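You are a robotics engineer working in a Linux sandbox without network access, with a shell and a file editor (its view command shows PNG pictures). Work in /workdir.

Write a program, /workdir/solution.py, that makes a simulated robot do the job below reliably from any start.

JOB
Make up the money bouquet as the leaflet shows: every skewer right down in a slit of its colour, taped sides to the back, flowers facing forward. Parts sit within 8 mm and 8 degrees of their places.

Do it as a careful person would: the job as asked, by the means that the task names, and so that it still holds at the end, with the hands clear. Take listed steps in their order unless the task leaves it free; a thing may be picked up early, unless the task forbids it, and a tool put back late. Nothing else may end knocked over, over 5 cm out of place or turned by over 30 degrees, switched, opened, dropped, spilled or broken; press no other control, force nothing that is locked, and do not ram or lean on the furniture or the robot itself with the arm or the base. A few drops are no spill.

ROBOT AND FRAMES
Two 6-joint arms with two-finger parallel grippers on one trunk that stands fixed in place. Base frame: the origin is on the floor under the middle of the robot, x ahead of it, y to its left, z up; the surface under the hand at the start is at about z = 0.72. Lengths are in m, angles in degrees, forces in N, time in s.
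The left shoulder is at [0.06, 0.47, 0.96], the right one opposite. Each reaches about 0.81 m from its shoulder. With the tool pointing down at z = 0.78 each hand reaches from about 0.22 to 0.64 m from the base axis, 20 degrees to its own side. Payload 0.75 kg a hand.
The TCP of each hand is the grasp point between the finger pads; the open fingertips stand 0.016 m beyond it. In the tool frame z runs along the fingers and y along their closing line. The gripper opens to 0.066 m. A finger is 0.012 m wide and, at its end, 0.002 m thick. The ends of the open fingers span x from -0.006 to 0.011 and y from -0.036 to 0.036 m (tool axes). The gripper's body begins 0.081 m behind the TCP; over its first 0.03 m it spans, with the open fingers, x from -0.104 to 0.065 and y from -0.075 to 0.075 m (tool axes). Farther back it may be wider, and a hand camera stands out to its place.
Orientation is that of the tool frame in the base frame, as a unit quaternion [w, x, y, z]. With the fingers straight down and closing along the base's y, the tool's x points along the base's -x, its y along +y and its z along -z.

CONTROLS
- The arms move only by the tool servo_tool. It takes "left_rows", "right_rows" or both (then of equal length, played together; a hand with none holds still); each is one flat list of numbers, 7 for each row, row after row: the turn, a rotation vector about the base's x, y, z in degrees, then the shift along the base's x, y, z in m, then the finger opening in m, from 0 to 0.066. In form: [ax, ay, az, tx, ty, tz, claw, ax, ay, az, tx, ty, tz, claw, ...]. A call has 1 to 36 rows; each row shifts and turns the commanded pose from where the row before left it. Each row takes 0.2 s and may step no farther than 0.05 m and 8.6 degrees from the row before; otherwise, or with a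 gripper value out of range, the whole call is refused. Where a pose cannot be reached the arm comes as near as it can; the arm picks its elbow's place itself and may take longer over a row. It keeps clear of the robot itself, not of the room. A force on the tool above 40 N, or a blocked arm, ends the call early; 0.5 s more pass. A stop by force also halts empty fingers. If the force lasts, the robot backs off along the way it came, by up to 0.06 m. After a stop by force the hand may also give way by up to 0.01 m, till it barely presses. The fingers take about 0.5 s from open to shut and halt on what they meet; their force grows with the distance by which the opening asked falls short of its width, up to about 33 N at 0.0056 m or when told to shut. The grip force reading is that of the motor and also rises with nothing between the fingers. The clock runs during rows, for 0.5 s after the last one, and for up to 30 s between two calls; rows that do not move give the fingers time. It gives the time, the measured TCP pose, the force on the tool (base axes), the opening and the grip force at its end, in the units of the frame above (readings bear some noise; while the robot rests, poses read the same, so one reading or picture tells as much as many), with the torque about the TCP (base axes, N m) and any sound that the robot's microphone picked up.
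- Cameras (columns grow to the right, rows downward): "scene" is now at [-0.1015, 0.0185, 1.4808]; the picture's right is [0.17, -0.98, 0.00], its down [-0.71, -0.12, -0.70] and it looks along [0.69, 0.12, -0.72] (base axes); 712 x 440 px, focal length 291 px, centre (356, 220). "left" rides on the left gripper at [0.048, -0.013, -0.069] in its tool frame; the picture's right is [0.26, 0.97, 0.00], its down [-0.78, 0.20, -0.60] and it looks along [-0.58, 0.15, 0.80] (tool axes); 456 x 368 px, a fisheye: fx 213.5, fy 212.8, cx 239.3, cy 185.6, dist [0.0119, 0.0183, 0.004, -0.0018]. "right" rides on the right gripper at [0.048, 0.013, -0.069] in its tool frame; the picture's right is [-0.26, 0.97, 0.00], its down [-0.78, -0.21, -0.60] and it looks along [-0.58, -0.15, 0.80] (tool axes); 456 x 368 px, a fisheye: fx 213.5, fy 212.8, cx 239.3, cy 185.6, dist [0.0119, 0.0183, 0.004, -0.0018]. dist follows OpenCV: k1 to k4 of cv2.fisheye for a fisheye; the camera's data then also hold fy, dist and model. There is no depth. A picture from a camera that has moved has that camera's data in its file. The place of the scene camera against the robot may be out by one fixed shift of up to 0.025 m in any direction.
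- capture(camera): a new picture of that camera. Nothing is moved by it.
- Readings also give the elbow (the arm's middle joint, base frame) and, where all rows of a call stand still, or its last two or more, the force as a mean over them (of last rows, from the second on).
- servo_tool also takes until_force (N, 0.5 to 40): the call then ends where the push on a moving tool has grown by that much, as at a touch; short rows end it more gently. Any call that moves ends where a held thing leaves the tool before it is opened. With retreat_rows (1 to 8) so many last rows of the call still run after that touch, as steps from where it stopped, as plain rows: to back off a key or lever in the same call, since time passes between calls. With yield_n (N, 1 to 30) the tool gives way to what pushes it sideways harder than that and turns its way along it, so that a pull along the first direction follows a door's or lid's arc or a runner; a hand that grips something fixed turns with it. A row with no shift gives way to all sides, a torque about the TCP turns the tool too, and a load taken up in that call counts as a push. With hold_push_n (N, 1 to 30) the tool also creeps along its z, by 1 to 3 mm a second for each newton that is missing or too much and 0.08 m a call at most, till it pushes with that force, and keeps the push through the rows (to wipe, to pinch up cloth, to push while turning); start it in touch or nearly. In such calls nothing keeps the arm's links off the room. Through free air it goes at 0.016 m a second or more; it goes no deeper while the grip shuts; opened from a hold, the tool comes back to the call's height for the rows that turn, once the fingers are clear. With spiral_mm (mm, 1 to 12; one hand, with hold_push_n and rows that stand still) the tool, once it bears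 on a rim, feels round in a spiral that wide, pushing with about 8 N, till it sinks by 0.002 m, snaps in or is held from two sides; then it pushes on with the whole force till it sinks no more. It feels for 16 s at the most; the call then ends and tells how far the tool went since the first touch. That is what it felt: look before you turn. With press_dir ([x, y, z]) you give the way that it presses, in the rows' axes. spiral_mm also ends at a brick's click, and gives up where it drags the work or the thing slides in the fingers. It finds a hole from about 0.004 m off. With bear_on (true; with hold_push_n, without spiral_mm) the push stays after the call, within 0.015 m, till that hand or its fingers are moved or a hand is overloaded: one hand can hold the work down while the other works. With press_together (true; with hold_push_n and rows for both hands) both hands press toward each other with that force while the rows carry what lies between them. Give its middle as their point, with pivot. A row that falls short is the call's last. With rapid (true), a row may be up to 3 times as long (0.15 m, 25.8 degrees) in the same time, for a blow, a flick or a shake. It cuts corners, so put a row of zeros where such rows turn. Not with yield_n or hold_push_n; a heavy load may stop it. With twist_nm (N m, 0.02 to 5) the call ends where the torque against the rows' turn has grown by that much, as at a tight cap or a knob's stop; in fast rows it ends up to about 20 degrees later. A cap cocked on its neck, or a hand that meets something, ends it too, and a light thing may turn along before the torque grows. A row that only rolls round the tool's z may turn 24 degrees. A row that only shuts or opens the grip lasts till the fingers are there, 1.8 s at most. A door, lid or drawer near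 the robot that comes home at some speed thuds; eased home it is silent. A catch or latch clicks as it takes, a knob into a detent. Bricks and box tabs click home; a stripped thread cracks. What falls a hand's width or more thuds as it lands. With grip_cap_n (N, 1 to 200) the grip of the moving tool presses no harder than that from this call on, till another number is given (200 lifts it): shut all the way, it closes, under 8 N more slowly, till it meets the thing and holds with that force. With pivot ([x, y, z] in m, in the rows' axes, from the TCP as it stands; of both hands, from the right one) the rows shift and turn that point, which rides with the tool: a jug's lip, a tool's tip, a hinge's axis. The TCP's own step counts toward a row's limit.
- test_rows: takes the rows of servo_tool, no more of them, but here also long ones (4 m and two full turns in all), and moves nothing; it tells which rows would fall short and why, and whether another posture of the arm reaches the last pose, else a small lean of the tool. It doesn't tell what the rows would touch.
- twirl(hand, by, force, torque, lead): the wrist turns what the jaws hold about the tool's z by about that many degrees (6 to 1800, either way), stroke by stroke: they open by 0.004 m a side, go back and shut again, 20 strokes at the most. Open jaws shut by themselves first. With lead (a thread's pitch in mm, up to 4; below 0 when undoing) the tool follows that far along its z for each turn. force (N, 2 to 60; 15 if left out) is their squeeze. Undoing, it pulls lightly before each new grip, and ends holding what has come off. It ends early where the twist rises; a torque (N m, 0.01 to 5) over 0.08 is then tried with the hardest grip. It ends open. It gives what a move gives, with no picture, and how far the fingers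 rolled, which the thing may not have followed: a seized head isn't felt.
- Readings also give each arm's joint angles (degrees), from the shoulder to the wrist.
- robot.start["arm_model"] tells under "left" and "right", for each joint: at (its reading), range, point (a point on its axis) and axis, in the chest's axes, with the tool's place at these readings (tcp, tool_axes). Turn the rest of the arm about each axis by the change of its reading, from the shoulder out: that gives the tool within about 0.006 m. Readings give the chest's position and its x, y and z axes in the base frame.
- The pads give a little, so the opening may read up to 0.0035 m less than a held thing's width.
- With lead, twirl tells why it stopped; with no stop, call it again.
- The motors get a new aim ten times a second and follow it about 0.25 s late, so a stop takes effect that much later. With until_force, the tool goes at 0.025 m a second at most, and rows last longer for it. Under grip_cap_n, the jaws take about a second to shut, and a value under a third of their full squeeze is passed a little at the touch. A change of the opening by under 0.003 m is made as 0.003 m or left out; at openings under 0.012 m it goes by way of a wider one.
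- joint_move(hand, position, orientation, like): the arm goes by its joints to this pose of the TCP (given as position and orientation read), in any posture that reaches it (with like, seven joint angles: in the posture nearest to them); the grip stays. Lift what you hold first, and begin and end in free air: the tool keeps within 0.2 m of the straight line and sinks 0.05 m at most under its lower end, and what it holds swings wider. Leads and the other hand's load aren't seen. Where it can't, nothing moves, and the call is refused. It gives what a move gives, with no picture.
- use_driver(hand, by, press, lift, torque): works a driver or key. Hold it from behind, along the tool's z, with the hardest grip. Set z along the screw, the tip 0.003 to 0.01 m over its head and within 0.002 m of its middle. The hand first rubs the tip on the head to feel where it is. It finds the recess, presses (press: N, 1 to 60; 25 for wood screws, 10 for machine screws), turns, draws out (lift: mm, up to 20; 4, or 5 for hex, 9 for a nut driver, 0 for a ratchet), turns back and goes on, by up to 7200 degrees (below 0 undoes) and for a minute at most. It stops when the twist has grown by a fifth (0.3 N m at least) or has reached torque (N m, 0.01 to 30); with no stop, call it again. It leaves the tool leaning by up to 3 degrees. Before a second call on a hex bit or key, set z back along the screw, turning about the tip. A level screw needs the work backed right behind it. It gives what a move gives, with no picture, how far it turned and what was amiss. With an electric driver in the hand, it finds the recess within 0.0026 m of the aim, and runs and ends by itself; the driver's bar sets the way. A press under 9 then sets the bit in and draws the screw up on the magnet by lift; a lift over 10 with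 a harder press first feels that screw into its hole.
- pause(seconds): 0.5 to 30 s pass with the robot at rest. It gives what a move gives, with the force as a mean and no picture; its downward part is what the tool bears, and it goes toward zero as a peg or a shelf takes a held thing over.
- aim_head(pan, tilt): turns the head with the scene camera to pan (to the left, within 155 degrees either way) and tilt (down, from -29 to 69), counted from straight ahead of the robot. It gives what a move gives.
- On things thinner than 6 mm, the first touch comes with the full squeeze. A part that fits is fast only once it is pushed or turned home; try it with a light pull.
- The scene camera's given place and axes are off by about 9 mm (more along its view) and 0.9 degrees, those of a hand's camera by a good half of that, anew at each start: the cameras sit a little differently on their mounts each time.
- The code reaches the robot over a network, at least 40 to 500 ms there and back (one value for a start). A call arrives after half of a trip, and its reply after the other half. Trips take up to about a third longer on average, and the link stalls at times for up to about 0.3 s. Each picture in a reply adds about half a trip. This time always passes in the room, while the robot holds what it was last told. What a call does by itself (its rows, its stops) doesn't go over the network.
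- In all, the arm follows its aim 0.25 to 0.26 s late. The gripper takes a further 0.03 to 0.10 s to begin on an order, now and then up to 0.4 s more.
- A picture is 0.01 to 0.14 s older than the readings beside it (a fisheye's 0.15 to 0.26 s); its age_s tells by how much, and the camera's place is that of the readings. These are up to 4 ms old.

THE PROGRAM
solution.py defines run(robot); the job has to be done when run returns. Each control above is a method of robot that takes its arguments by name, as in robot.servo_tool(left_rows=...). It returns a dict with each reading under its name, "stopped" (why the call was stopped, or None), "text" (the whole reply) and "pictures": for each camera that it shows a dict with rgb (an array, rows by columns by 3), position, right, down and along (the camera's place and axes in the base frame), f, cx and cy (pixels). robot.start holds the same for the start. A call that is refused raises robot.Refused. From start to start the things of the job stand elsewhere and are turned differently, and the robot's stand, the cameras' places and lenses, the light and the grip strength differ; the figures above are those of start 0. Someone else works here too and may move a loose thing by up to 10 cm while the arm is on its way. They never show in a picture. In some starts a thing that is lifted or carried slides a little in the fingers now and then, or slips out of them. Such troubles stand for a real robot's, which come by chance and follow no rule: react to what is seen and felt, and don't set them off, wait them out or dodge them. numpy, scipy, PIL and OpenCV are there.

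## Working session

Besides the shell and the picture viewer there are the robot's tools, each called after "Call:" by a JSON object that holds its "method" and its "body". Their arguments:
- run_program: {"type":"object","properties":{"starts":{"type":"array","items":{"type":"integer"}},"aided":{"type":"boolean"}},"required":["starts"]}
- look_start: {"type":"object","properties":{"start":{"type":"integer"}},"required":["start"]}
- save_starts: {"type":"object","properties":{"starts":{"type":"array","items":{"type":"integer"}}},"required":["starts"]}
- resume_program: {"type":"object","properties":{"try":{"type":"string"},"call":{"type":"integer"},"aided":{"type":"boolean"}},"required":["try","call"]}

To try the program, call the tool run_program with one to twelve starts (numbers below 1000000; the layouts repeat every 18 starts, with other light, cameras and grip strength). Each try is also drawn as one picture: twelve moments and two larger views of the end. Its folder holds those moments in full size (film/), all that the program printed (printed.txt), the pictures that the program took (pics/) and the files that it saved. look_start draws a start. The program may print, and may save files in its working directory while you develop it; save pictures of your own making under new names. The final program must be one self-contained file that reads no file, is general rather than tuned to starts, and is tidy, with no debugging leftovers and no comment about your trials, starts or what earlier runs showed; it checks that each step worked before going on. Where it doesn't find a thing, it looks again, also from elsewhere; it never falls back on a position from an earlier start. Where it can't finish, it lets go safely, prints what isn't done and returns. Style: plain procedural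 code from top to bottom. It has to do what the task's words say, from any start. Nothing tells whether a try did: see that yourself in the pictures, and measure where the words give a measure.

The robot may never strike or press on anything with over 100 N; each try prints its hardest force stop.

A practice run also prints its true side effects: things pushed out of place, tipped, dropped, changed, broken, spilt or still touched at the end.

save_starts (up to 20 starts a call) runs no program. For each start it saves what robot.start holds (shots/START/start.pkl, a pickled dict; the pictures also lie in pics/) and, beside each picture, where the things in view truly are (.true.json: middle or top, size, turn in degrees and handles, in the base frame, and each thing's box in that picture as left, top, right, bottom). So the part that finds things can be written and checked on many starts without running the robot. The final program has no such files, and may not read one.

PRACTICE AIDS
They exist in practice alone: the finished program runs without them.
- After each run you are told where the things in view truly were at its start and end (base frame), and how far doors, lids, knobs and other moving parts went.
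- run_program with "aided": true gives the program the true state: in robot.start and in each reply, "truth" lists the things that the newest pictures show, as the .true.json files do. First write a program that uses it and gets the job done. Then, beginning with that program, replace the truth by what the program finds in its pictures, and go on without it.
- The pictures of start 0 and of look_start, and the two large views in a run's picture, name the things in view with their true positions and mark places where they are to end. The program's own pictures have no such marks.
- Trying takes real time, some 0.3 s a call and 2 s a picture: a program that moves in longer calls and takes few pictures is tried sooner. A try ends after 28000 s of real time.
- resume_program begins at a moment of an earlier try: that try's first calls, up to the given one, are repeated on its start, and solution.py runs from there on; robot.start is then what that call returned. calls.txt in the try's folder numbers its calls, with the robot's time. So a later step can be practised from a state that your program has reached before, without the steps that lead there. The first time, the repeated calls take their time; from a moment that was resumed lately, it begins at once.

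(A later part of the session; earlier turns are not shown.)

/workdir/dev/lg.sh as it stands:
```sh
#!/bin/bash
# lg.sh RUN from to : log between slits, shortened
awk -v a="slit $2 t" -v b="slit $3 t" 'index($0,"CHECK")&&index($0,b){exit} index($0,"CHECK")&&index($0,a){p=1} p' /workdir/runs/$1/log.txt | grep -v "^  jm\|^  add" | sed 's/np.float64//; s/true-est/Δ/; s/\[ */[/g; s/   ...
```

```bash
cd /workdir; cat src/d_room.py; cat dev/dbg.py
```

```text
# ---------------------------------------------------------------- what stands in the way

# A part's frame has its origin at the skewer's point, z up the skewer and x towards the taped side.
# Each kind: its slit's colour, then length, start of the body, the body's width and its thickness.
KINDS = {'note': ('pink', 0.246, 0.094, 0.065, 0.004), 'wafers': ('yellow', 0.189, 0.09, 0.05, 0.015),
         'crackers': ('green', 0.167, 0.09, 0.05, 0.015), 'sweet': ('purple', 0.185, 0.09, 0.036, 0.015),
         'owl': ('black', 0.145, 0.06, 0.031, 0.004), 'greeting': ('blue', 0.132, 0.074, 0.058, 0.004),
         'red daisy': ('red', 0.12, 0.08, 0.04, 0.016), 'orange daisy': ('orange', 0.12, 0.08, 0.04, 0.016)}
PACKETS = ('wafers', 'crackers', 'sweet')
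STICK_HALF = np.array([0.0012, 0.003])
SLIT_DEPTH, RACK_DEPTH = 0.033, 0.029
TABLE_DROP, RACK_DROP = 0.078, 0.044
WRAP_RIM = np.array([(160, 0, 204), (152, 41, 194), (143, 83, 179), (138, 138, 174), (129, 168, 168), (105, 182, 137),
                     (81, 196, 107), (66, 208, 92), (50, 192, 79), (22, 167, 56), (0, 161, 50), (-19, 147, 46),
                     (-34, 125, 37), (-47, 82, 20), (-57, 50, 16), (-59, 0, 12)]) / 1000


def wrap_points():
    """The wrap's paper, which runs from the plate's edge out to its rim."""
    rim = np.array([np.interp(np.linspace(0, 15, 91), range(16), column) for column in WRAP_RIM.T]).T
    way = unit(rim * (1, 0.75, 0))
    edge = way / (((way[:, :1] / 0.042) ** 4 + (way[:, 1:2] / 0.057) ** 4) ** 0.25) + (0.004, 0, 0)
    half = np.concatenate([np.linspace(a, b, int(norm(b - a) / 0.005) + 2) for a, b in zip(edge, rim)])
    return np.vstack([half, half * (1, -1, 1)])


WRAP = cKDTree(wrap_points())


def box(T, low, high):
    return T @ frame(p=np.add(low, high) / 2), np.subtract(high, low) / 2


def part_boxes(kind, T):
    _, length, body, width, thickness = KINDS[kind]
    return [box(T, (*-STICK_HALF, 0), (*STICK_HALF, body)),
            box(T, (STICK_HALF[0] - thickness, -width / 2, body), (STICK_HALF[0], width / 2, length))]


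def part_balls(kind, T):
    """Balls (x, y, z, radius) that fill a part."""
    _, length, body, width, thickness = KINDS[kind]
    r = thickness / 2 + 0.002
    balls = [(0, 0, z, 0.003) for z in np.arange(0.003, body, 0.014)]
    balls += [(STICK_HALF[0] - thickness / 2, y, z, r) for y in np.linspace(r - width / 2, width / 2 - r, int(width / 0.02) + 2)
              for z in np.linspace(body + r, length - r, int((length - body) / 0.02) + 2)]
    return np.c_[apply(T, np.array(balls)[:, :3]), np.array(balls)[:, 3]]


def hand_balls(hand, claw):
    """Balls that fill the gripper, in the tool's frame."""
    balls = []
    for z, low, high, r in ((15, -3, 10, 2.2), (8, -5.5, 11.5, 3.4), (0, -8, 13, 4.8), (-10, -12.5, 16, 7),
                            (-21, -17, 19, 9), (-33, -23, 23, 12), (-49, -29, 32, 16), (-68, -24, 24, 16)):
        balls += [(x, side * (claw * 500 + r), z, r) for side in (-1, 1)
                  for x in np.linspace(low + r, high - r, 3 if z > -30 else 2)]
    balls += [(x, y, -88, 15) for x in (-9, 9) for y in np.linspace(-63, 63, 6)]
    balls += [(54, -13 * SIDE[hand], -80, 16), (34, -13 * SIDE[hand], -86, 11), (-55, 0, -122, 15), (0, 0, -122, 37),
              (0, 0, -158, 37)] + [(x, y, -117, 20) for x in (-84, -103) for y in (-6, 6)]
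    return np.array(balls) / 1000


def arm_balls(hand, q, claw, load=None):
    """Centres and radii of the balls that fill an arm, and what it holds, at each of some postures."""
    R, tcp, wrist, elbow, crook = links(hand, np.atleast_2d(q))
    balls = hand_balls(hand, claw) if load is None else np.vstack([hand_balls(hand, claw), load])
    arm = [wrist + (elbow - wrist) * t for t in np.linspace(0, 1, 7)]
    arm += [crook + (shoulder(hand) - crook) * t for t in (0, 0.2, 0.4)]
    centres = np.concatenate([np.stack(arm, 1), balls[:, :3] @ R.transpose(0, 2, 1) + tcp[:, None]], 1)
    return centres, np.r_[0.045, np.full(5, 0.042), np.full(4, 0.05), balls[:, 3]]


def add_part(kind, pose, sunk):
    W['parts'].append({'kind': kind, 'pose': pose, 'sunk': sunk, 'hand': None, 'slit': None, 'tried': []})
    W['shadows'].pop(kind, None)


def forget(part):
    """Give up a part's place. Where it stood stays an obstacle till it is found again."""
    W['last_seen'][part['kind']] = apply(pose_of(part), (0, 0, 0.09))
    if part['sunk']:
        W['shadows'][part['kind']] = part_boxes(part['kind'], part['pose'])
    W['parts'] = [other for other in W['parts'] if other is not part]


def lose(part):
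    """Note that a part has left the fingers: it stays in the slit or rack that it stood in, or else it has fallen."""
    hand = part['hand']
    if not part['sunk']:
        forget(part)
    part['hand'] = None
    let_go(hand, part['grasp']['claw'], 0.03 * bool(part['sunk']))
    raise Trouble('it has slipped out of the fingers')


def held(hand):
    return next((part for part in W['parts'] if part['hand'] == hand), None)


def pose_of(part):
    return tool(part['hand']) @ part['hold'] if part['hand'] else part['pose']


def load_of(hand):
    part = held(hand)
    return part and part_balls(part['kind'], part['hold'])


def furniture():
    """Boxes for the robot's deck and posts, the table, the foot in its cradle, and all that is behind and beside."""
    plate, base = W['plate'], np.eye(4)
    boxes = [box(base, (-1, -1, 0), (0.17, 1, 0.83)), box(base, (-0.3, -0.15, 0), (0.03, 0.15, 1.7)),
             box(plate, (-1, -2, -1), (1, 2, -TABLE_DROP)), box(plate, (-0.04, -0.06, -0.1), (0.048, 0.06, 0)),
             box(plate, (-0.07, -0.094, -0.1), (0.07, 0.094, -0.02)), box(plate, (0.245, -0.26, -0.1), (1, 2, 0.42))]
    boxes += [box(frame(p=shoulder(hand)), (-0.06, -0.06, -0.2), (0.06, 0.06, 0)) for hand in HANDS]
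    return boxes + W['racks']


def surroundings(hand=None, without=None, extra=()):
    """The obstacles: the furniture, the parts but for one and, for a hand, the other arm with what it holds.

    Unless a part is left out, the other arm also keeps the place where it is about to go.
    """
    boxes = sum(W['shadows'].values(), furniture()) + list(extra)
    for part in W['parts']:
        if part is not without and (not part['hand'] or hand and part['hand'] != hand):
            boxes += part_boxes(part['kind'], pose_of(part))
    if not hand:
        return obstacles(boxes, None, True)
    other = OTHER[hand]
    postures = [joints(other)] + W['bound_for'][other] * (without is None)
    centres, radii = arm_balls(other, postures, W['reply'][other + '_opening'])
    return obstacles(boxes, (centres.reshape(-1, 3), np.tile(radii, len(postures))), True)


def obstacles(boxes, arm=None, wrap=False):
    frames = np.array([inverse(T)[:3] for T, _ in boxes]).transpose(1, 0, 2).reshape(-1, 4)
    return np.float32(frames.T), np.float32([half for _, half in boxes]).T.ravel(), arm, wrap


def distance(points, scene):
    """How far points are from the nearest obstacle (at least as far as 0.1 m is told as 0.1 m)."""
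    frames, halves, arm, wrap = scene
    flat = np.float32(points).reshape(-1, 3)
    outside = np.maximum(abs(flat @ frames[:3] + frames[3]) - halves, 0) ** 2
    d = np.minimum(np.sqrt(outside.reshape(len(flat), 3, -1).sum(1).min(1)), 0.1)
    if wrap:
        d = np.minimum(d, WRAP.query(apply(inverse(W['plate']), flat), distance_upper_bound=0.075)[0])
    if arm is not None:
        d = np.minimum(d, (cdist(flat, arm[0]) - arm[1]).min(1))
    return d.reshape(np.shape(points)[:-1])


def clearance(hand, q, scene, claw, load=None):
    centres, radii = arm_balls(hand, q, claw, load)
    return (distance(centres, scene) - radii).min(1)


def hand_clearance(hand, poses, scene, claw):
    balls = hand_balls(hand, claw)
    return (distance(np.array([apply(T, balls[:, :3]) for T in poses]), scene) - balls[:, 3]).min()


# ---------------------------------------------------------------- finding a way

JOINT_REACH = np.array([0.55, 0.55, 0.45, 0.18, 0.25, 0.12])


def find_path(hand, goal, margin, slope):
    """Postures that lead to the goal, gaining a margin from all obstacles at this slope; None if no way is found."""
    start, scene, claw, load = joints(hand), surroundings(hand), W['reply'][hand + '_opening'], load_of(hand)
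    at_ends = clearance(hand, [start, goal], scene, claw, load)

    def free(q):
        room = np.minimum(*[c + slope * np.maximum(norm((q - end) * JOINT_REACH) - 0.01, 0) - 0.002
                            for c, end in zip(at_ends, (start, goal))])
        return clearance(hand, q, scene, claw, load) > np.minimum(room, margin)

    def passable(a, b):
        q = np.linspace(a, b, int(norm((b - a) * JOINT_REACH) / 0.012) + 3)
        return free(q[2::5]).all() and free(q).all()

    nodes = [start, goal]
    for q in (start, goal):
        T = forward(hand, q)
        for step in (0.06 * UP, 0.15 * UP, -0.06 * T[:3, 2], (-0.06, 0, 0.03), (-0.1, 0, 0.12), 0.1 * (UP - T[:3, 2])):
            nodes.append(posture(hand, shifted(T, step), np.sign(q[4])))
    nodes, known = [q for q in nodes if q is not None], {}
    for spread in (0.12, 0.25, 0.4, 0.6):
        extra = start + (goal - start) * RANDOM.random((120, 1)) + RANDOM.normal(size=(120, 6)) * spread * (1, 1, 1, 1.5, 1.5, 1.5)
        extra = extra[in_range(hand, extra) & (links(hand, extra)[1][:, 0] > 0.15)]
        nodes += list(extra[free(extra)][:45]) if len(extra) else []
        Q = np.array(nodes)
        cost = norm((Q[:, None] - Q) * JOINT_REACH) + 0.03
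        for (i, j), good in known.items():
            cost[i, j] = cost[j, i] = cost[i, j] * good
        for _ in range(120):
            before = dijkstra(cost, indices=1, return_predecessors=True)[1]
            if before[0] < 0:
                break
            way = [0]
            while way[-1] != 1:
                way.append(before[way[-1]])
            for i, j in zip(way, way[1:]):
                if (i, j) not in known:
                    known[i, j] = passable(Q[i], Q[j])
                if not known[i, j]:
                    cost[i, j] = cost[j, i] = 0
                    break
            else:
                return list(Q[way])
    return None


def run_path(hand, path):
    """Follow a path by rows, but go by the joints where the wrist is nearly straight."""
    stops = []
    for a, b in zip(path, path[1:]):
        bend_a, bend_b = a[4] - W['offset'][hand][4], b[4] - W['offset'][hand][4]
        if bend_a * bend_b < 0 or abs(bend_a) < 0.7 * LEAST_BEND:
            enter, leave = (np.array([-1, 1]) * np.sign(bend_b) * LEAST_BEND - bend_a) / (bend_b - bend_a)
            if not follow(hand, stops + [a + (b - a) * max(enter, 0)], learn=0):
                return False
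            for share in np.linspace(max(enter, 0), leave, int(abs(b - a).max() * (leave - max(enter, 0)) / 0.8) + 2)[1:]:
                if not by_joints(hand, a + (b - a) * share):
                    return False
            stops = []
        stops += [b, b]
    return follow(hand, stops[:-1])


def step_aside(hand):
    """Go to some nearby posture with more room, from which another way may be found."""
    start, scene, claw, load = joints(hand), surroundings(hand), W['reply'][hand + '_opening'], load_of(hand)
    options = start + RANDOM.normal(size=(300, 6)) * (0.2, 0.2, 0.2, 0.6, 0.4, 0.6)
    options = options[in_range(hand, options) & (options[:, 4] * start[4] > 0) & (links(hand, options)[1][:, 0] > 0.22)]
    for q in options[np.argsort(-np.minimum(clearance(hand, options, scene, claw, load), 0.06))][:4] if len(options) else ():
        path = find_path(hand, q, 0.02, 0.15)
        if path:
            run_path(hand, path)
            return


def travel(hand, goal):
    """Take the arm to a posture round the obstacles."""
    margins = ((0.032, 0.35), (0.025, 0.2), (0.018, 0.2), (0.015, 0.15), (0.012, 0.1))[0 if held(hand) else 1:]
    for attempt in range(3):
        for margin, slope in margins[attempt:]:
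            path = find_path(hand, goal, margin, slope)
            if path:
                if run_path(hand, path) and abs(joints(hand) - goal).max() < 0.1:
                    return
                break
        step_aside(hand)
    raise Trouble('no free way for the %s arm' % hand)


# ---- development wrappers
import builtins, pickle, time, copy
np.set_printoptions(precision=1, suppress=True, linewidth=200)
LAST={}; T0=time.time(); LIMIT=1e9
LOGF=open('log.txt','w'); REC=[]
def log(*a): builtins.print(*a,file=LOGF,flush=True)
def print(*a): log('!!',*a,'t',W['reply']['time'],'pic',npic()-1,'call',LAST.get('calls'))
def npic(): return sum(r[0]=='pic' for r in REC)
class Enough(Exception): pass
_follow=follow
def follow(hand,path,step=0.03,**o):
    b=joints(hand); ok=_follow(hand,path,step,**o); r=W['reply']
    REC.append(('move',hand,b,path[-1],W['command'][hand],W['motors'][hand],W['way'][hand].copy(),W['offset'][hand].copy(),r[hand+'_force'],r[hand+'_torque'],ok))
    T=forward(hand,path[-1])
    if W.get('verbose',0) or not ok: log('  mv',hand[0],'t',r['time'],'to',T[:3,3]*1000,'err',(tool(hand)[:3,3]-T[:3,3])*1000,np.degrees(rotvec(tool(hand)[:3,:3]@T[:3,:3].T)),'F',r[hand+'_force'],'w',r[hand+'_opening'],'' if ok else 'STOP')
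    return ok
_picture=picture
def picture(name):
    p=_picture(name); p['index']=npic()
    REC.append(('pic',name,p['camera'].copy(),{h:tool(h) for h in HANDS},dict(claws={h:W['reply'][h+'_opening'] for h in HANDS},motors={h:W['motors'][h].copy() for h in HANDS},truth=LAST.get('truth'),parts=copy.deepcopy(W.get('parts')),plate=W.get('plate'),time=W['reply']['time'],call=LAST['calls'])))
    return p
def dump(): pickle.dump((REC,{k:v for k,v in W.items() if k not in('robot','reply','grasps')}),open('rec.pkl','wb'))
class Spy:
    def __init__(s,r): s.r=r; s.start=r.start; s.Refused=r.Refused
    def call(s,k,a):
        if time.time()-T0>LIMIT: raise Enough()
        try: return getattr(s.r,k)(**a)
        except s.Refused as e: log('REFUSED',k,str(e)[:300]); raise
    def __getattr__(s,k):
        def f(**a):
            r=s.call(k,a); LAST['calls']=LAST.get('calls',0)+1
            if k=='capture':
                LAST['truth']=r.get('truth')
                for t in LAST['truth'] or []:
                    if t['name'].startswith('wrapped'): LAST.setdefault('foot',t['centre'])
            if r.get('sound'): log('SOUND',r.get('time'),r['sound'],'call',LAST['calls'])
            if r.get('stopped') or any('out of reach' in x for x in r): log('STOPPED',r.get('time'),k,r.get('stopped'),[r[x] for x in r if 'out of reach' in x],'call',LAST['calls'])
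            return r
        return f
real_run=run
def run(robot):
    try: experiment(Spy(robot))
    except Enough: log('time limit')
    except Exception:
        import traceback; log(traceback.format_exc())
    finally: checkpoint('end'); dump()
NAMES={'banknote':'note','yellow w':'wafers','green cr':'crackers','purple sweet on':'sweet','black ow':'owl','blue gre':'greeting','red silk':'red daisy','orange s':'orange daisy'}
def kind_of(t): return next((v for k,v in NAMES.items() if t['name'].startswith(k) and 'carton' not in t['name']),None)
def frame_off():
    f=LAST.get('foot'); return W['plate'][:3,3]-(f[0]-0.049,f[1],0.797) if f is not None else np.zeros(3)
def middle(kind): _,L,b,w,th=KINDS[kind]; return np.array((0.0012-th/2,0,L/2))
def nearest_truth(part):
    tr=[t for t in (LAST.get('truth') or []) if kind_of(t)==part['kind']]; c=apply(pose_of(part),middle(part['kind']))
    return min(tr,key=lambda t:norm(t['centre']-c),default=None)
def vs_truth(part):
    t=nearest_truth(part); T=pose_of(part)
    if not t: return 'no truth'
    return 'true-est %s tilt %d/%.0f yaw %d'%((t['centre']+frame_off()-apply(T,middle(part['kind'])))*1000,t['tilt'],np.degrees(np.arccos(T[2,2])),t['yaw'])
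def true_in_slit(part,slit):
    t=nearest_truth(part)
    return 'TRUE %s tilt %d/%.0f'%((apply(inverse(slit_frame(slit)),t['centre']+frame_off())-middle(part['kind']))*1000,t['tilt'],np.degrees(np.arccos(slit_frame(slit)[2,2]))) if t else ''
def gname(g):
    G=g['G']; z=G[:3,2]
    if g['style']=='rim': return 'rim(%s,k%.0f,p%.0f,%s)'%('face' if z[0]>0 else 'back',np.degrees(np.arctan(G[2,1]/G[1,1])),np.degrees(np.arcsin(np.clip(np.hypot(z[1],z[2]),0,1))*-np.sign(z[2])),'u' if G[2,0]<0 else 'f')
    return '%s(s%.0f,%s%.0f,%s)'%(g['style'],g['height']*1000,'p' if g['style']!='face' else 'a',np.degrees(np.arctan2(-z[2],z[0] if g['style']!='face' else z[1])),('u' if G[2,0]<0 else 'f')+skname(g))
def skname(g): return '' if 'skew' not in g or g.get('real') else '<%.0f,%.0f>'%tuple(np.degrees(rotvec(g['skew'][:3,:3]))[[0,2]])
def checkpoint(tag=''):
    n=LAST.get('calls',0); REC.append(('check',n,copy.deepcopy({k:v for k,v in W.items() if k not in('robot','reply','grasps')}),copy.deepcopy(LAST.get('foot')))); log('CHECK',n,tag,'t',W['reply']['time'],'real %.0f cpu %.0f'%(time.time()-T0,time.process_time()),'pic',npic())
def wrap(name,after=None,before=None):
    f=globals()[name]
    def g(*a,**k):
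        if before: before(*a,**k)
        r=f(*a,**k)
        if after: after(r,*a,**k)
        return r
    globals()[name]=g
wrap('find_stick',lambda r,pic,T,kind,span,reach,swing: REC.append(('find',pic['index'],pic['camera'].copy(),T.copy(),kind,span,reach,swing,r)) or FITS.append('' if r else '%dx'%pic['index']))
FITS=[]
def after_fit(r,kind,T,s,*a):
    d=gap(T,r[0]); LAST['fit']='rot %s tip %s sd %.1f %.1f %s'%(np.degrees(d[:2]),d[3:]*1000,r[1]*1000,r[2]*1000,''.join(str(len(ways)) for _,ways in s))
wrap('fit_stick',after_fit)
def fresh_fit(*a,**k): FITS.clear(); LAST['fit']=''; LAST['p0']=npic()
wrap('examine',lambda r,part,hand,*a,**k: log('  examine',hand[0],r,'pic %d-%d'%(LAST['p0'],npic()-1),*filter(None,FITS),LAST['fit'],vs_truth(part)),fresh_fit)
wrap('glance',lambda r,part,hand,*a,**k: log('  glance',hand[0],r,'pic',npic()-1,LAST['fit'],vs_truth(part)),fresh_fit)
wrap('seen_depth',lambda r,part,hand,eyes: log('  depth',hand[0],r and round(r*1000,1),'pic',npic()-1,LAST['fit'],true_in_slit(part,part['slit'])),fresh_fit)
wrap('grip',lambda r,hand,o,**k: o<0.001 and not k and log('  grip',hand[0],r,W['reply'][hand+'_gripper_force']))
TIPS=[]
wrap('tip_in',lambda r,slit,part: TIPS.append(r*1000))
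wrap('peck',lambda r,part,slit,aim: log('  enter',r,*[t-np.r_[aim,0]*1000 for t in TIPS],'call',LAST['calls']),lambda *a: TIPS.clear())
wrap('gone_in',lambda r,part,slit: log('  in_mouth',r,'call',LAST['calls'],true_in_slit(part,slit) if by_body(part['grasp']) and part['sunk'] else ''))
GL=[]
wrap('follow',lambda r,hand,*a,**k: held(hand) and GL.append(pose_of(held(hand))[:3,3]))
wrap('slide',lambda r,part,mouth,goal: log('  slide to %.0f:'%(goal*1000),*['%.0f'%(apply(inverse(mouth),p)[2]*1000) for p in GL],'aside',apply(inverse(mouth),pose_of(part)[:3,3])[:2]*1000),lambda *a: GL.clear())
wrap('step_aside',None,lambda hand: log('  step_aside',hand[0],'call',LAST['calls']))
wrap('home_in',lambda r,hand,*a,**k: norm(r)>0.002 and log('  home',hand[0],r*1000))
wrap('best_pick',lambda r,part,slit,ins: log(' PICK',part['kind'],r and (r[1],round(r[0],1),' > '.join(map(gname,r[2])))))
wrap('pass_on',None,lambda part,takes: log(' PASS',part['hand'][0],gname(as_held(part)),'>',gname(takes),'call',LAST['calls']))
wrap('put_in',None,lambda part,slit: log(' PUT',part['hand'][0],gname(as_held(part)),'call',LAST['calls']))
wrap('take',None,lambda part,hand,grasp,lightly=False: lightly and log(' PRESS',hand[0],gname(grasp),'call',LAST['calls']))
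wrap('find_in_hand',lambda r,part: log('  find_in_hand',r,vs_truth(part)))
wrap('loose_parts',lambda r,pics,kind: log('  loose',kind,len(pics),*['%.2f %s'%(q,(apply(T,(0,0,0.1))-W['plate'][:3,3])*1000) for q,T in r[:2]],'pic',npic()-1))
wrap('settle_pose',lambda r,pics,kind,T: log('  settle',r is not None and ('down' if r[2,0]>0 else 'UP','tape %.2f body %.2f'%(taped_side_seen(pics,kind,r),body_match(kind,r,pics,True)),vs_truth(dict(kind=kind,hand=None,pose=r)))))
wrap('add_part',lambda r,kind,T,sunk: log('  add',kind,(T[:3,3]-W['plate'][:3,3])*1000))
wrap('survey',lambda r,p: log('racks',*[np.r_[apply(inverse(W['plate']),T[:3,3])-h,apply(inverse(W['plate']),T[:3,3])+h][[0,1,3,4]]*1000 for T,h in W['racks'][:-1]]),lambda p: log('plate',W['plate'][:3,3]*1000,'off',frame_off()*1000,len(p),'offsets',*[np.degrees(W['offset'][h]) for h in HANDS]))
wrap('fill',lambda r,slit: log('SLIT',slit,'done' if r else 'FAILED'),lambda slit: checkpoint('slit %d'%slit))
_by=by_joints
def by_joints(hand,q):
    b=joints(hand); t=W['reply']['time']; ok=_by(hand,q)
    if not ok or abs(joints(hand)-q).max()>0.04: log('  jm',hand[0],ok,'%.1fs'%(W['reply']['time']-t),np.degrees(q-b),'err',np.degrees(joints(hand)-q),W['reply']['stopped'])
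    return ok
```

```bash
cd /workdir; bash dev/lg.sh 035_start25 9 12 220 | head -130
```

```text
CHECK 915 slit 9 t 1995.9 real 1676 cpu 100 pic 129
 examine r True pic 129-130 rot [0.2 -0.7] tip [4.9 -2.1 0. ] sd 0.4 6.0 22 Δ [1.6 0.2 2. ] tilt 1/1 yaw -90
 PICK greeting ('right', (1.1), 'front(s57,p35,u)')
 grip r 0.0047 33.4
 slide to 18: -26 -25 -18 -7 4 17 aside [-0.1 -1.1]
 PUT r front(s57,p35,u) call 939
REFUSED joint_move it found no way there; nothing moved
 step_aside r call 940
REFUSED joint_move it found no way there; nothing moved
 step_aside r call 942
 examine l True pic 131-132 rot [0.9 -0.2] tip [-0.2 -0.8 4.1] sd 0.4 1.2 23 Δ [3.4 1. -3.9] tilt 18/17 yaw -92
 home r [-0.5 0.7 1.8]
 examine l True pic 133-134 rot [0.7 -0.1] tip [0.6 0.5 1.9] sd 0.4 1.1 23 Δ [4. 1.4 -6. ] tilt 18/17 yaw -92
 enter True [0.6 1. 12.8] [-0.8 1. 8.5] [-0.5 -0.2 5.2] [-0.8 -0.2 3.4] [-0.5 -0. 0.9] [-0.3 0.4 -2.9] [0.1 0.4 -5. ] [-0.4 0.4 -8. ] call 965
 slide to -17: -11 -11 aside [0.8 1.3]
 in_mouth True call 967 
 slide to -23: -11 -15 -15 -21 -21 aside [-0.5 0.2]
 depth r 35.2 pic 135 rot [-0. -0.] tip [-0. 0.8 -0. ] sd 3.0 3.0 2 TRUE [0.8 0.8 -33.4] tilt 18/17
SLIT 9 done
CHECK 980 slit 10 t 2121.7 real 1808 cpu 108 pic 136
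 examine r True pic 136-137 rot [0.6 0. ] tip [-1.3 2.7 0.3] sd 0.4 0.6 33 Δ [-0.3 -0.8 1.8] tilt 90/90 yaw -178
 PICK red daisy ('left', (8.1), 'tips(s63,p160,u<0,-18>) > edge(s18,p-0,u) > face(s100,a120,f)')
 glance l True pic 138 rot [-0. -0.] tip [-0. -2. -0.5] sd 1.5 0.7 3 Δ [1.6 -0.3 1.9] tilt 90/90 yaw -178
 grip l 0.0047 33.0
 PASS l tips(s63,p160,u) > edge(s18,p-60,u) call 1009
 examine r True pic 139-140 rot [-0.7 2.2] tip [-3.4 -1. 0.6] sd 0.4 0.8 33 Δ [1.5 1.3 1. ] tilt 111/111 yaw 171
 grip r 0.0047 32.8
 PASS r edge(s18,p-60,u) > face(s100,a120,f) call 1027
 examine l True pic 141-143 141x rot [-1.2 5.6] tip [-1.4 1.6 16.7] sd 0.5 0.7 32 Δ [-5.3 -8.7 -8.7] tilt 59/57 yaw -19
 grip l 0.0121 15.6
 PUT l face(s100,a120,f) call 1053
 examine r True pic 144-146 144x rot [2.1 4.5] tip [-6. 3.1 -5.4] sd 0.5 0.9 33 Δ [2.7 -5.9 -6.4] tilt 35/36 yaw -99
STOPPED 2339.5 servo_tool stopped in row 1 (left hand): the held thing left the tool [] call 1072
!! red slit: it has slipped out of the fingers t 2343.0 pic 146 call 1075
 loose red daisy 0 pic 146
 loose red daisy 2 0.25 [-78.6 136.8 -64. ] pic 148
 loose red daisy 3 0.26 [-78.6 136.8 -64. ] pic 151
 settle ('down', 'tape 0.71 body 0.41', 'Δ [-0. -3. 1.] tilt 90/90 yaw 146')
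 examine l True pic 152-153 rot [-0.7 0.3] tip [0.1 -0.3 -1. ] sd 0.4 0.8 33 Δ [0.1 -2. 0.5] tilt 90/90 yaw 146
 PICK red daisy ('right', (5.1), 'edge(s18,p-160,u) > face(s100,a120,f)')
 glance r True pic 154 rot [0.4 0. ] tip [-0.4 0.7 -0.7] sd 1.3 1.0 3 Δ [0.4 -1.3 0.9] tilt 90/90 yaw 146
 grip r 0.0047 32.9
 PASS r edge(s18,p-160,u) > face(s100,a120,f) call 1113
 examine l True pic 155-157 155x rot [0. -1.4] tip [1.9 -1.5 3. ] sd 0.4 1.0 32 Δ [4. -0.2 -0.1] tilt 46/47 yaw -161
 grip l 0.0148 12.2
 PUT l face(s100,a120,f) call 1140
 examine r True pic 158-160 158x rot [0.5 1.1] tip [-2.5 1.3 1.9] sd 0.5 0.8 33 Δ [2.4 -1.4 -1. ] tilt 38/38 yaw -100
 examine r True pic 161-164 161x rot [0.1 0.1] tip [0.3 0.1 1.7] sd 0.5 0.7 333 Δ [2.2 -2.2 -2.5] tilt 40/40 yaw -100
 enter True [-0.4 0.3 11.7] [0.7 -0.6 9.2] [-1.5 0.1 5.5] [0.8 0.1 4.1] [0.9 0.2 1.5] [-0.9 0.1 -1.7] [-0.7 -0. -4.5] [-0.6 -0.6 -7. ] call 1171
 slide to -17: -18 aside [-0.5 -0.2]
 examine r True pic 165-167 165x rot [-0. -0.] tip [1.1 -0.1 0. ] sd 0.4 3.0 22 Δ [1.7 -2. -2.5] tilt 39/39 yaw -100
 in_mouth True call 1178 TRUE [0.3 -0.5 -24.4] tilt 39/39
 slide to -38: -31 -37 aside [1.3 -3. ]
 depth l None pic 168 TRUE [1.3 -0.8 -34. ] tilt 39/39
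 depth l 33.8 pic 169 rot [1.4 0.3] tip [0.2 -1.3 -0. ] sd 3.0 3.0 2 TRUE [1.3 -0.8 -34. ] tilt 39/39
SLIT 10 done
CHECK 1194 slit 11 t 2581.3 real 2247 cpu 126 pic 170
 examine r True pic 170-171 rot [-1.3 0.1] tip [-0.6 0.7 6.7] sd 0.6 0.8 33 Δ [0.6 -5.6 -0.8] tilt 90/90 yaw -29
 PICK orange daisy ('right', (8.1), 'tips(s55,p-40,u<15,0>) > edge(s18,p-160,u) > face(s100,a75,u)')
 glance r True pic 172 rot [0. 0.] tip [-0.5 0.1 4.4] sd 1.5 0.7 3 Δ [-1.5 -9.5 -1.3] tilt 90/90 yaw -29
 home r [-0.1 -0.3 -2.8]
 grip r 0.0051 32.8
 PASS r tips(s55,p-40,u) > edge(s18,p-120,f) call 1223
 examine l False pic 173-177 174x 176x 177x rot [-1.8 -20.1] tip [20.7 -2.1 -3.7] sd 1.5 2.5 23 Δ [-7.4 8. 8.5] tilt 124/127 yaw 169
 examine l True pic 182-184 rot [-0.4 -3.2] tip [2. -1.1 -1.2] sd 0.4 1.2 233 Δ [4.1 1.8 -0.3] tilt 124/124 yaw 169
 find_in_hand True Δ [4.1 1.8 -0.3] tilt 124/124 yaw 169
!! orange slit: it has moved in the fingers t 2713.0 pic 184 call 1260
 PASS r tips(s55,p-15,u) > edge(s18,p-160,u) call 1260
 examine l True pic 185-186 rot [0.2 0.8] tip [1.1 -0.3 12.5] sd 0.4 0.5 33 Δ [-8. 5.5 -2.9] tilt 68/68 yaw 5
 grip l 0.0047 32.7
 PASS l edge(s18,p-160,u) > face(s100,a75,u) call 1281
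 examine r True pic 187-190 187x rot [-0.1 -3.5] tip [-1.1 0. 9.9] sd 0.4 1.0 223 Δ [3.7 16. -16.3] tilt 45/45 yaw 36
 grip r 0.0097 14.6
 PUT r face(s100,a75,u) call 1309
 examine l True pic 191-192 rot [-3.2 4.6] tip [-11.4 0.2 2.8] sd 0.8 1.8 32 Δ [9.1 13.3 -22.4] tilt 35/35 yaw -76
STOPPED 2857.0 servo_tool stopped in row 7 (right hand): the held thing left the tool [] call 1317
!! orange slit: it has slipped out of the fingers t 2860.5 pic 192 call 1320
 loose orange daisy 0 pic 192
 loose orange daisy 2 0.30 [-105.2 -119. -76. ] pic 194
 loose orange daisy 3 0.22 [-121.1 -110.8 -64. ] pic 197
 settle ('down', 'tape 0.80 body 0.40', 'Δ [0.4 -2.2 2.9] tilt 90/90 yaw 11')
 examine r True pic 198-199 rot [-0.3 -0.3] tip [0.3 1.1 -0.4] sd 0.4 0.4 33 Δ [1.9 -2.4 2.9] tilt 90/90 yaw 11
 PICK orange daisy ('left', (5.1), 'edge(s18,p-140,f) > face(s100,a75,u)')
 glance l True pic 200 rot [0. -0.] tip [0.5 1.5 2.6] sd 1.5 0.8 3 Δ [2.9 0.4 2.5] tilt 90/90 yaw 11
 grip l 0.0047 33.2
 PASS l edge(s18,p-140,f) > face(s100,a75,u) call 1362
 examine r True pic 201-204 rot [-0. -1.1] tip [0.2 0.3 16.2] sd 0.4 0.9 2223 Δ [3.8 16.1 -4.1] tilt 71/72 yaw 11
 grip r 0.0121 12.9
 PUT r face(s100,a75,u) call 1388
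 examine l True pic 205-209 rot [0.8 3.1] tip [-7.4 4.7 0.2] sd 0.6 5.0 22222 Δ [7. 8.7 -14.6] tilt 39/39 yaw -77
STOPPED 3081.8 servo_tool stopped in row 1 (right hand): the held thing left the tool [] call 1410
!! orange slit: it has slipped out of the fingers t 3085.3 pic 209 call 1413
 loose orange daisy 0 pic 209
 loose orange daisy 2 pic 211
 loose orange daisy 4 0.08 [-48.6 -55.5 20. ] pic 213
 loose orange daisy 6 0.17 [-40.6 -55.6 20. ] pic 215
 loose orange daisy 3 0.19 [-40.6 -55.6 20. ] 0.05 [23.4 -56.2 -16. ] pic 218
 settle False
 settle ('down', 'tape 0.53 body 0.22', 'Δ [1.6 -4.4 3. ] tilt 85/84 yaw 81')
 examine r True pic 219-220 rot [0.3 -0.4] tip [0.6 0.1 0.7] sd 0.4 1.0 33 Δ [0.9 -4.5 2.8] tilt 85/85 yaw 81
 PICK orange daisy ('left', (4.6), 'edge(s18,p-140,u) > face(s100,a75,u)')
 glance l True pic 221 rot [-0.6 -0. ] tip [-0.3 -0. -0.1] sd 1.1 1.4 3 Δ [1.1 -3.9 3.1] tilt 85/85 yaw 81
 grip l 0.0051 33.1
 PASS l edge(s18,p-140,u) > face(s100,a75,u) call 1466
 examine r True pic 222-224 222x rot [1.2 -10.1] tip [1.8 -1.3 15.9] sd 0.6 1.0 33 Δ [-1.9 18.6 0.4] tilt 75/74 yaw -53
 grip r 0.0 15.9
!! orange slit: the fingers closed on nothing t 3259.5 pic 224 call 1490
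 PASS l edge(s18,p-130,u) > face(s100,a75,u) call 1490
 examine r True pic 225-227 225x rot [-4.2 -2. ] tip [-1.1 3.6 -2. ] sd 0.4 0.8 32 Δ [-10.3 12.5 -0.6] tilt 86/88 yaw 9
 grip r 0.0 4.5
!! orange slit: the fingers closed on nothing t 3320.2 pic 227 call 1515
 PASS l edge(s18,p-128,u) > face(s100,a75,u) call 1515
REFUSED joint_move it found no way there; nothing moved
 step_aside l call 1517
 examine r True pic 228-230 228x rot [1.7 1.6] tip [-0.8 -0.9 -2.8] sd 0.4 1.1 33 Δ [-5.4 10.1 -8.8] tilt 68/68 yaw -10
 grip r 0.0 0.0
!! orange slit: the fingers closed on nothing t 3385.5 pic 230 call 1540
 PASS l edge(s18,p-130,u) > face(s100,a75,u) call 1540
 examine r True pic 231-233 231x rot [0.7 -0.4] tip [2.1 -1.7 6.9] sd 0.4 0.6 33 Δ [-6.6 15.5 -12. ] tilt 51/51 yaw -31
 grip r 0.0 14.3
!! orange slit: the fingers closed on nothing t 3450.7 pic 233 call 1566
 PASS l edge(s18,p-129,u) > face(s100,a75,u) call 1566
 examine r True pic 234-236 234x rot [1. 1.] tip [-0.5 1.8 -2.9] sd 0.4 0.6 32 Δ [-3.8 13.5 -11. ] tilt 66/65 yaw -13
 grip r 0.0 0.1
!! orange slit: the fingers closed on nothing t 3499.1 pic 236 call 1587
SLIT 11 FAILED
!! not done: the slits in orange t 3524.6 pic 236 call 1594
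CHECK 1595 end t 3524.6 real 3082 cpu 161 pic 238
```

```bash
cd /workdir; bash dev/lg.sh 035_start14 5 6 220 | head -24; echo; bash dev/lg.sh 035_start29 5 6 220 | head -30;  echo; bash dev/lg.sh 035_start29 7 8 220 | head -50
```

```text
CHECK 616 slit 5 t 1273.6 real 1036 cpu 80 pic 110
 examine r True pic 110-111 rot [0.6 -1.3] tip [-4.3 -0.4 -0.1] sd 0.5 6.0 22 Δ [2.2 1.3 1.8] tilt 1/1 yaw -90
 PICK wafers ('right', (2.5), 'face(s156,a60,u) > edge(s18,p-120,u) > front(s68,p20,u)')
 grip r 0.0126 14.7
 slide to 18: -28 -7 9 21 aside [2.4 0.6]
 PASS r face(s156,a60,u) > edge(s18,p-120,u) call 640
 examine l True pic 112-113 rot [-1.1 1.3] tip [-2.3 -2.3 -2.1] sd 0.4 0.6 33 Δ [2.1 -3.2 -1.7] tilt 103/103 yaw -41
 grip l 0.0048 33.2
 PASS l edge(s18,p-120,u) > front(s58,p30,u) call 660
 examine r True pic 114-115 rot [1. -3.2] tip [-4.8 0.1 3.4] sd 0.4 0.6 33 Δ [9.6 5.8 -1.7] tilt 82/82 yaw -38
 grip r 0.0048 33.0
 PUT r front(s58,p30,u) call 678
STOPPED 1423.7 servo_tool stopped in row 18 (right hand): the held thing left the tool [] call 679
!! yellow slit: it has slipped out of the fingers t 1426.8 pic 115 call 682
 loose wafers 0 pic 115
 loose wafers 2 pic 117
 loose wafers 4 pic 119
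 loose wafers 6 pic 121
 loose wafers 8 pic 123
 loose wafers 10 pic 125
 loose wafers 12 pic 127
 loose wafers 14 pic 129
 loose wafers 16 pic 131
 examine l False pic 134-136 134x 135x 136x Δ [-282. -259.5 -810.5] tilt 90/0 yaw 68

CHECK 628 slit 5 t 1452.2 real 1187 cpu 71 pic 97
 examine r True pic 97-98 rot [0.2 -0.4] tip [1.8 -0.8 0. ] sd 0.5 6.0 22 Δ [3.6 3.6 1.5] tilt 1/0 yaw -90
 PICK wafers ('right', (2.6), 'face(s156,a60,u) > edge(s18,p-120,u) > front(s68,p20,u)')
 grip r 0.0125 14.6
 slide to 18: -15 1 14 15 aside [-1.4 -0.2]
 PASS r face(s156,a60,u) > edge(s18,p-120,u) call 652
 examine l True pic 99-100 rot [0.8 -0.2] tip [-0.1 3.1 8.4] sd 0.4 0.7 33 Δ [2.4 0.9 2.5] tilt 113/112 yaw -144
 grip l 0.004 33.4
 PASS l edge(s18,p-120,u) > front(s58,p30,u) call 671
 examine r True pic 101-105 rot [-0. 2.5] tip [1.2 3.3 -21.2] sd 0.5 5.1 32222 Δ [2.8 -17.7 -12.1] tilt 123/124 yaw 169
!! yellow slit: the grasp is out of reach t 1607.7 pic 105 call 688
 PASS l edge(s18,p-123,u) > front(s68,p20,u) call 688
 examine r True pic 106-110 109x rot [3.9 3.9] tip [-4.1 6.4 -24.8] sd 1.3 12.4 3222 Δ [26. -33.5 -22.7] tilt 116/118 yaw 143
!! yellow slit: the grasp is out of reach t 1651.1 pic 110 call 709
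!! yellow slit: there is no way into the slit t 1651.1 pic 110 call 709
SLIT 5 FAILED
STOPPED 1683.0 servo_tool None ["row 7 (row 7: the arm would meet the robot's body; short by 0.007 m and 0.0 degrees)"] call 715
 mv l t 1684.0 to [285.6 124.9 795.1] err [4.8 -2.6 -4.9] [0.3 0.2 0.3] F [0.0, -0.2, 0.6] w 0.0222 STOP

CHECK 785 slit 7 t 1851.4 real 1549 cpu 90 pic 120
 examine r True pic 120-121 rot [-0.3 -1.1] tip [-0.4 1.3 -0. ] sd 0.5 6.0 22 Δ [4.9 1.2 1.7] tilt 1/1 yaw -90
 PICK sweet ('right', (2.9), 'face(s152,a60,u) > edge(s18,p-120,u) > front(s68,p20,u)')
 grip r 0.0127 14.4
 slide to 18: -27 -4 9 18 aside [-0. 0.6]
 PASS r face(s152,a60,u) > edge(s18,p-120,u) call 811
STOPPED 1934.1 servo_tool stopped in row 9 (right hand): the held thing left the tool [] call 815
!! purple slit: it has slipped out of the fingers t 1938.0 pic 121 call 818
 loose sweet 0 pic 121
 loose sweet 2 0.16 [-20. -184.2 -64. ] pic 123
 loose sweet 0 pic 123
 settle False
 loose sweet 4 0.10 [-20. -184.2 -64. ] pic 125
 loose sweet 0 pic 125
 settle False
 loose sweet 6 0.10 [-16.6 -184.2 -76. ] 0.08 [29.2 -182.7 -16. ] pic 127
 loose sweet 8 0.10 [-16.6 -184.2 -76. ] 0.09 [29.2 -182.7 -16. ] pic 129
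 loose sweet 10 0.25 [-33.1 -177.5 -62.8] 0.11 [29.5 -181.1 -16. ] pic 131
 loose sweet 3 pic 134
 settle False
 loose sweet 10 0.25 [-33.1 -177.5 -62.8] 0.11 [29.5 -181.1 -16. ] pic 134
 loose sweet 3 pic 137
 settle False
 loose sweet 10 0.25 [-33.1 -177.5 -62.8] 0.11 [29.5 -181.1 -16. ] pic 137
 loose sweet 12 0.28 [-36.2 -182.2 -47.5] 0.13 [21.7 -9.5 -19. ] pic 139
 loose sweet 3 pic 142
 settle ('down', 'tape 0.83 body 0.01', 'Δ [-74.1 -154.9 -71.7] tilt 113/103 yaw -26')
 examine r False pic 143-142 Δ [-74.1 -154.9 -71.7] tilt 113/103 yaw -26
!! purple slit: it is not where it was t 2143.1 pic 142 call 902
 loose sweet 0 pic 142
 loose sweet 2 0.25 [-31.7 -178.2 -62.8] pic 144
 loose sweet 3 0.22 [-38.8 -172.2 -55. ] pic 147
 settle ('UP', 'tape 0.01 body 0.33', 'Δ [-3.3 -13.7 8.3] tilt 113/113 yaw -26')
 examine r True pic 148-149 rot [-0.1 0.5] tip [-0.3 -0.2 -17.4] sd 0.4 0.9 32 Δ [4.1 0.7 2. ] tilt 113/113 yaw -26
 PICK sweet ('right', (4.3), 'tips(s15,p-30,u<0,0>) > face(s152,a15,u) > front(s68,p20,u)')
 glance r True pic 150 rot [1. -0.5] tip [1.1 0.6 -0.8] sd 1.3 1.2 3 Δ [3.7 1.9 1.8] tilt 113/113 yaw -26
 grip r 0.0047 32.9
 PASS r tips(s15,p-30,u) > face(s152,a15,u) call 948
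 step_aside r call 948
!! purple slit: no free way for the right arm t 2233.9 pic 150 call 948
 PASS r tips(s15,p-30,u) > face(s152,a15,u) call 948
 step_aside r call 948
!! purple slit: no free way for the right arm t 2233.9 pic 150 call 948
 PASS r tips(s15,p-30,u) > face(s152,a15,u) call 948
 step_aside r call 948
!! purple slit: no free way for the right arm t 2233.9 pic 150 call 948
 PASS r tips(s15,p-30,u) > face(s152,a15,u) call 948
 step_aside r call 948
!! purple slit: no free way for the right arm t 2233.9 pic 150 call 948
 PASS r tips(s15,p-30,u) > face(s152,a15,u) call 948
```

```bash
cd /workdir; grep -h -A1 "PASS . edge(s18\|PASS . tips(s[12]" runs/035_start*/log.txt | grep examine | sed 's/true-est/Δ/; s/\[ */[/g; s/  */ /g' | cut -c1-150 | head -60; cat dev/pv.py
```

```text
 examine l True pic 137-139 137x rot [1.2 -2.7] tip [5.1 -4. 12.4] sd 0.4 0.8 33 Δ [6.2 -10.5 -8.4] tilt 42/43 yaw 160
 examine l True pic 163-164 rot [0.9 -1.4] tip [-3.1 1.4 13.9] sd 0.4 0.6 23 Δ [3. 0. -13.5] tilt 17/16 yaw -82
 examine r True pic 176-177 rot [0.1 -1.8] tip [7.4 0.2 -0.3] sd 0.4 0.5 33 Δ [3.5 -4. 0.6] tilt 52/54 yaw -29
 examine l True pic 153-155 rot [3. 0.1] tip [1. 1.4 0.5] sd 0.4 0.6 333 Δ [3.4 -1.6 2.8] tilt 35/39 yaw 177
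 examine l True pic 177-178 rot [-0.7 0.4] tip [4.7 0.7 1. ] sd 0.4 0.4 33 Δ [0.6 1.7 1.3] tilt 16/16 yaw -175
 examine r True pic 114-115 rot [1. -3.2] tip [-4.8 0.1 3.4] sd 0.4 0.6 33 Δ [9.6 5.8 -1.7] tilt 82/82 yaw -38
 examine r True pic 240-241 rot [1.7 -0.1] tip [-0.6 2.5 -1.1] sd 0.7 0.6 23 Δ [1.9 -2.3 -2.4] tilt 116/117 yaw 168
 examine r True pic 296-298 296x rot [0.8 -0.2] tip [-1.9 2.6 1.5] sd 0.4 0.9 32 Δ [0.7 -0.7 -3.4] tilt 79/79 yaw -171
 examine r True pic 113-115 113x rot [0.3 -1.7] tip [0. 2.7 16.6] sd 0.3 0.5 33 Δ [-5.1 9.9 -5.7] tilt 73/73 yaw -3
 examine r True pic 190-193 190x rot [-0.1 -0.6] tip [1.4 0.7 4.1] sd 0.7 0.8 332 Δ [15.5 34.1 -40.9] tilt 43/44 yaw 10
 examine r True pic 203-204 rot [-1.3 1.6] tip [-5.1 0.5 -5.2] sd 0.5 1.4 23 Δ [21.9 39.6 -18.8] tilt 65/64 yaw 8
 examine r True pic 208-211 208x 209x rot [4. 0.2] tip [1.7 -1.3 11.3] sd 0.9 0.8 33 Δ [14.9 34.3 -38.1] tilt 44/43 yaw -18
 examine l True pic 133-134 rot [0. 0.] tip [-0.2 0.1 -1.6] sd 0.4 1.0 23 Δ [1.3 1. 0.9] tilt 56/56 yaw 174
 examine r True pic 115-116 rot [-1. -1.6] tip [0.9 -0.7 9.7] sd 0.4 0.7 33 Δ [0.8 -1.5 -0.4] tilt 128/128 yaw 137
 examine r True pic 159-160 rot [0.6 1.9] tip [-3. 0.6 0.3] sd 0.3 0.6 33 Δ [2.7 -1.4 -0.7] tilt 30/29 yaw -171
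 examine r True pic 86-90 rot [0.3 4.9] tip [0. 6.8 14.1] sd 0.3 0.6 22223 Δ [0.4 10.7 10.7] tilt 126/129 yaw -175
 examine r True pic 109-111 rot [4.2 6.2] tip [1.2 7.8 -1.6] sd 0.9 0.6 323 Δ [-0.5 -4.2 -1.8] tilt 118/121 yaw 137
 examine l True pic 136-138 rot [-0.3 -1.9] tip [5.1 0.6 18.4] sd 0.4 1.0 223 Δ [-2.7 -18.4 -5.3] tilt 80/81 yaw 154
 examine r True pic 107-108 rot [0.5 0.9] tip [-1.4 -0.2 -4.5] sd 0.6 0.8 33 Δ [1.9 -1.4 -1.3] tilt 106/107 yaw -169
 examine l True pic 133-134 rot [-0.7 0.8] tip [2.2 -0.2 0.2] sd 0.3 0.8 33 Δ [4.3 0.5 -2. ] tilt 74/74 yaw -177
 examine r True pic 85-86 rot [0.1 1.5] tip [-7.1 2.1 -0.3] sd 0.7 0.6 23 Δ [14.6 7.6 -2.9] tilt 101/101 yaw 91
 examine r True pic 105-106 rot [0.8 0.9] tip [-4.5 -1.4 -0.7] sd 0.3 0.8 33 Δ [1. -0.1 -0.2] tilt 76/76 yaw -40
 examine l True pic 212-214 212x rot [0. 1.1] tip [-3.1 -3.1 14.8] sd 0.6 0.7 33 Δ [-5.2 -10.2 -10.2] tilt 58/58 yaw -12
 examine r True pic 229-230 rot [-0.4 -4.7] tip [-1.5 -1.4 -3.8] sd 0.4 0.6 33 Δ [4.2 -2.4 -2. ] tilt 84/82 yaw -153
 examine r True pic 249-251 249x rot [1.2 -1.3] tip [4.4 0.9 19.4] sd 0.5 1.1 23 Δ [11.4 11.9 -14.1] tilt 43/44 yaw 12
 examine r True pic 265-266 rot [0.4 2. ] tip [0.4 0.4 -1.2] sd 0.4 0.8 33 Δ [3.3 2. 0.6] tilt 93/93 yaw -40
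 examine r True pic 110-112 rot [-0.9 2.2] tip [-2. 0.3 12.7] sd 0.5 0.6 323 Δ [0.1 -0.9 0.1] tilt 119/121 yaw -168
 examine l True pic 141-143 141x rot [-1.2 5.6] tip [-1.4 1.6 16.7] sd 0.5 0.7 32 Δ [-5.3 -8.7 -8.7] tilt 59/57 yaw -19
 examine l True pic 155-157 155x rot [0. -1.4] tip [1.9 -1.5 3. ] sd 0.4 1.0 32 Δ [4. -0.2 -0.1] tilt 46/47 yaw -161
 examine r True pic 187-190 187x rot [-0.1 -3.5] tip [-1.1 0. 9.9] sd 0.4 1.0 223 Δ [3.7 16. -16.3] tilt 45/45 yaw 36
 examine r True pic 201-204 rot [-0. -1.1] tip [0.2 0.3 16.2] sd 0.4 0.9 2223 Δ [3.8 16.1 -4.1] tilt 71/72 yaw 11
 examine r True pic 222-224 222x rot [1.2 -10.1] tip [1.8 -1.3 15.9] sd 0.6 1.0 33 Δ [-1.9 18.6 0.4] tilt 75/74 yaw -53
 examine r True pic 225-227 225x rot [-4.2 -2. ] tip [-1.1 3.6 -2. ] sd 0.4 0.8 32 Δ [-10.3 12.5 -0.6] tilt 86/88 yaw 9
 examine r True pic 231-233 231x rot [0.7 -0.4] tip [2.1 -1.7 6.9] sd 0.4 0.6 33 Δ [-6.6 15.5 -12. ] tilt 51/51 yaw -31
 examine r True pic 234-236 234x rot [1. 1.] tip [-0.5 1.8 -2.9] sd 0.4 0.6 32 Δ [-3.8 13.5 -11. ] tilt 66/65 yaw -13
 examine r True pic 86-87 rot [0.8 -6.4] tip [-5. 0.7 -0.5] sd 0.5 0.6 33 Δ [2.4 8.1 -11.6] tilt 125/119 yaw 173
 examine r True pic 108-110 108x rot [0.8 0.2] tip [-0. 2.1 -3.6] sd 0.3 0.7 32 Δ [4.3 -0.8 -1. ] tilt 75/76 yaw 1
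 examine r True pic 101-105 rot [-0. 2.5] tip [1.2 3.3 -21.2] sd 0.5 5.1 32222 Δ [2.8 -17.7 -12.1] tilt 123/124 yaw 169
 examine r True pic 106-110 109x rot [3.9 3.9] tip [-4.1 6.4 -24.8] sd 1.3 12.4 3222 Δ [26. -33.5 -22.7] tilt 116/118 yaw 143
 examine r True pic 201-204 201x rot [0.8 0.3] tip [2.6 -0.4 9.3] sd 0.4 0.8 223 Δ [3.1 7. -2.3] tilt 73/74 yaw -137
 examine l True pic 229-233 229x rot [-0.3 -3.4] tip [-0.4 1.4 -1.5] sd 0.4 0.4 3332 Δ [5.3 -13.8 -1.8] tilt 90/89 yaw -69
"""pv.py RUN scale i j k..: pictures with the believed parts/slits drawn in"""
exec(open('/workdir/dev/lib.py').read())
P=recpics(sys.argv[1]); sc=float(sys.argv[2]); ims=[]
run=(glob.glob(f'/workdir/runs/{sys.argv[1]}') or glob.glob(f'/workdir/runs/{sys.argv[1]}*'))[0]; REC,w=pickle.load(open(run+'/rec.pkl','rb')); cams={r[1]:r[2] for r in REC if r[0]=='find'}
for i in map(int,sys.argv[3:]):
    p=P[i]; p['camera']=cams.get(i,p['camera']); im=big(p,sc); im=np.ascontiguousarray((255*(im/255)**0.75).astype(np.uint8)); e=p['extra']
    if e.get('plate') is not None: dots(im,project(p,apply(e['plate'],[(x/1000,y/1000,0) for _,x,y,_,_ in SLITS])),(255,255,255),sc)
    for q in e['parts'] or []:
        T=p['tools'][q['hand']]@q['hold'] if q['hand'] else q['pose']; X=apply(T,[(0,0,s) for s in np.arange(0,KINDS[q['kind']][2]+1e-4,0.01)])
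        if (X[0]-p['camera'][:3,3])@p['camera'][:3,2]>0: dots(im,project(p,X),(255,0,0) if q['hand'] else (0,255,0),sc)
    cv2.putText(im,str(i)+p['name'][0],(3,16),0,0.6,(255,255,0)); ims.append(im)
show(tile(ims,min(len(ims),max(1,int(1900/ims[0].shape[1])))))
```

```bash
cd /workdir; python3 dev/pv.py 035_start25 1.3 141 142 143 222 223 224
```

```text
(no output)
```

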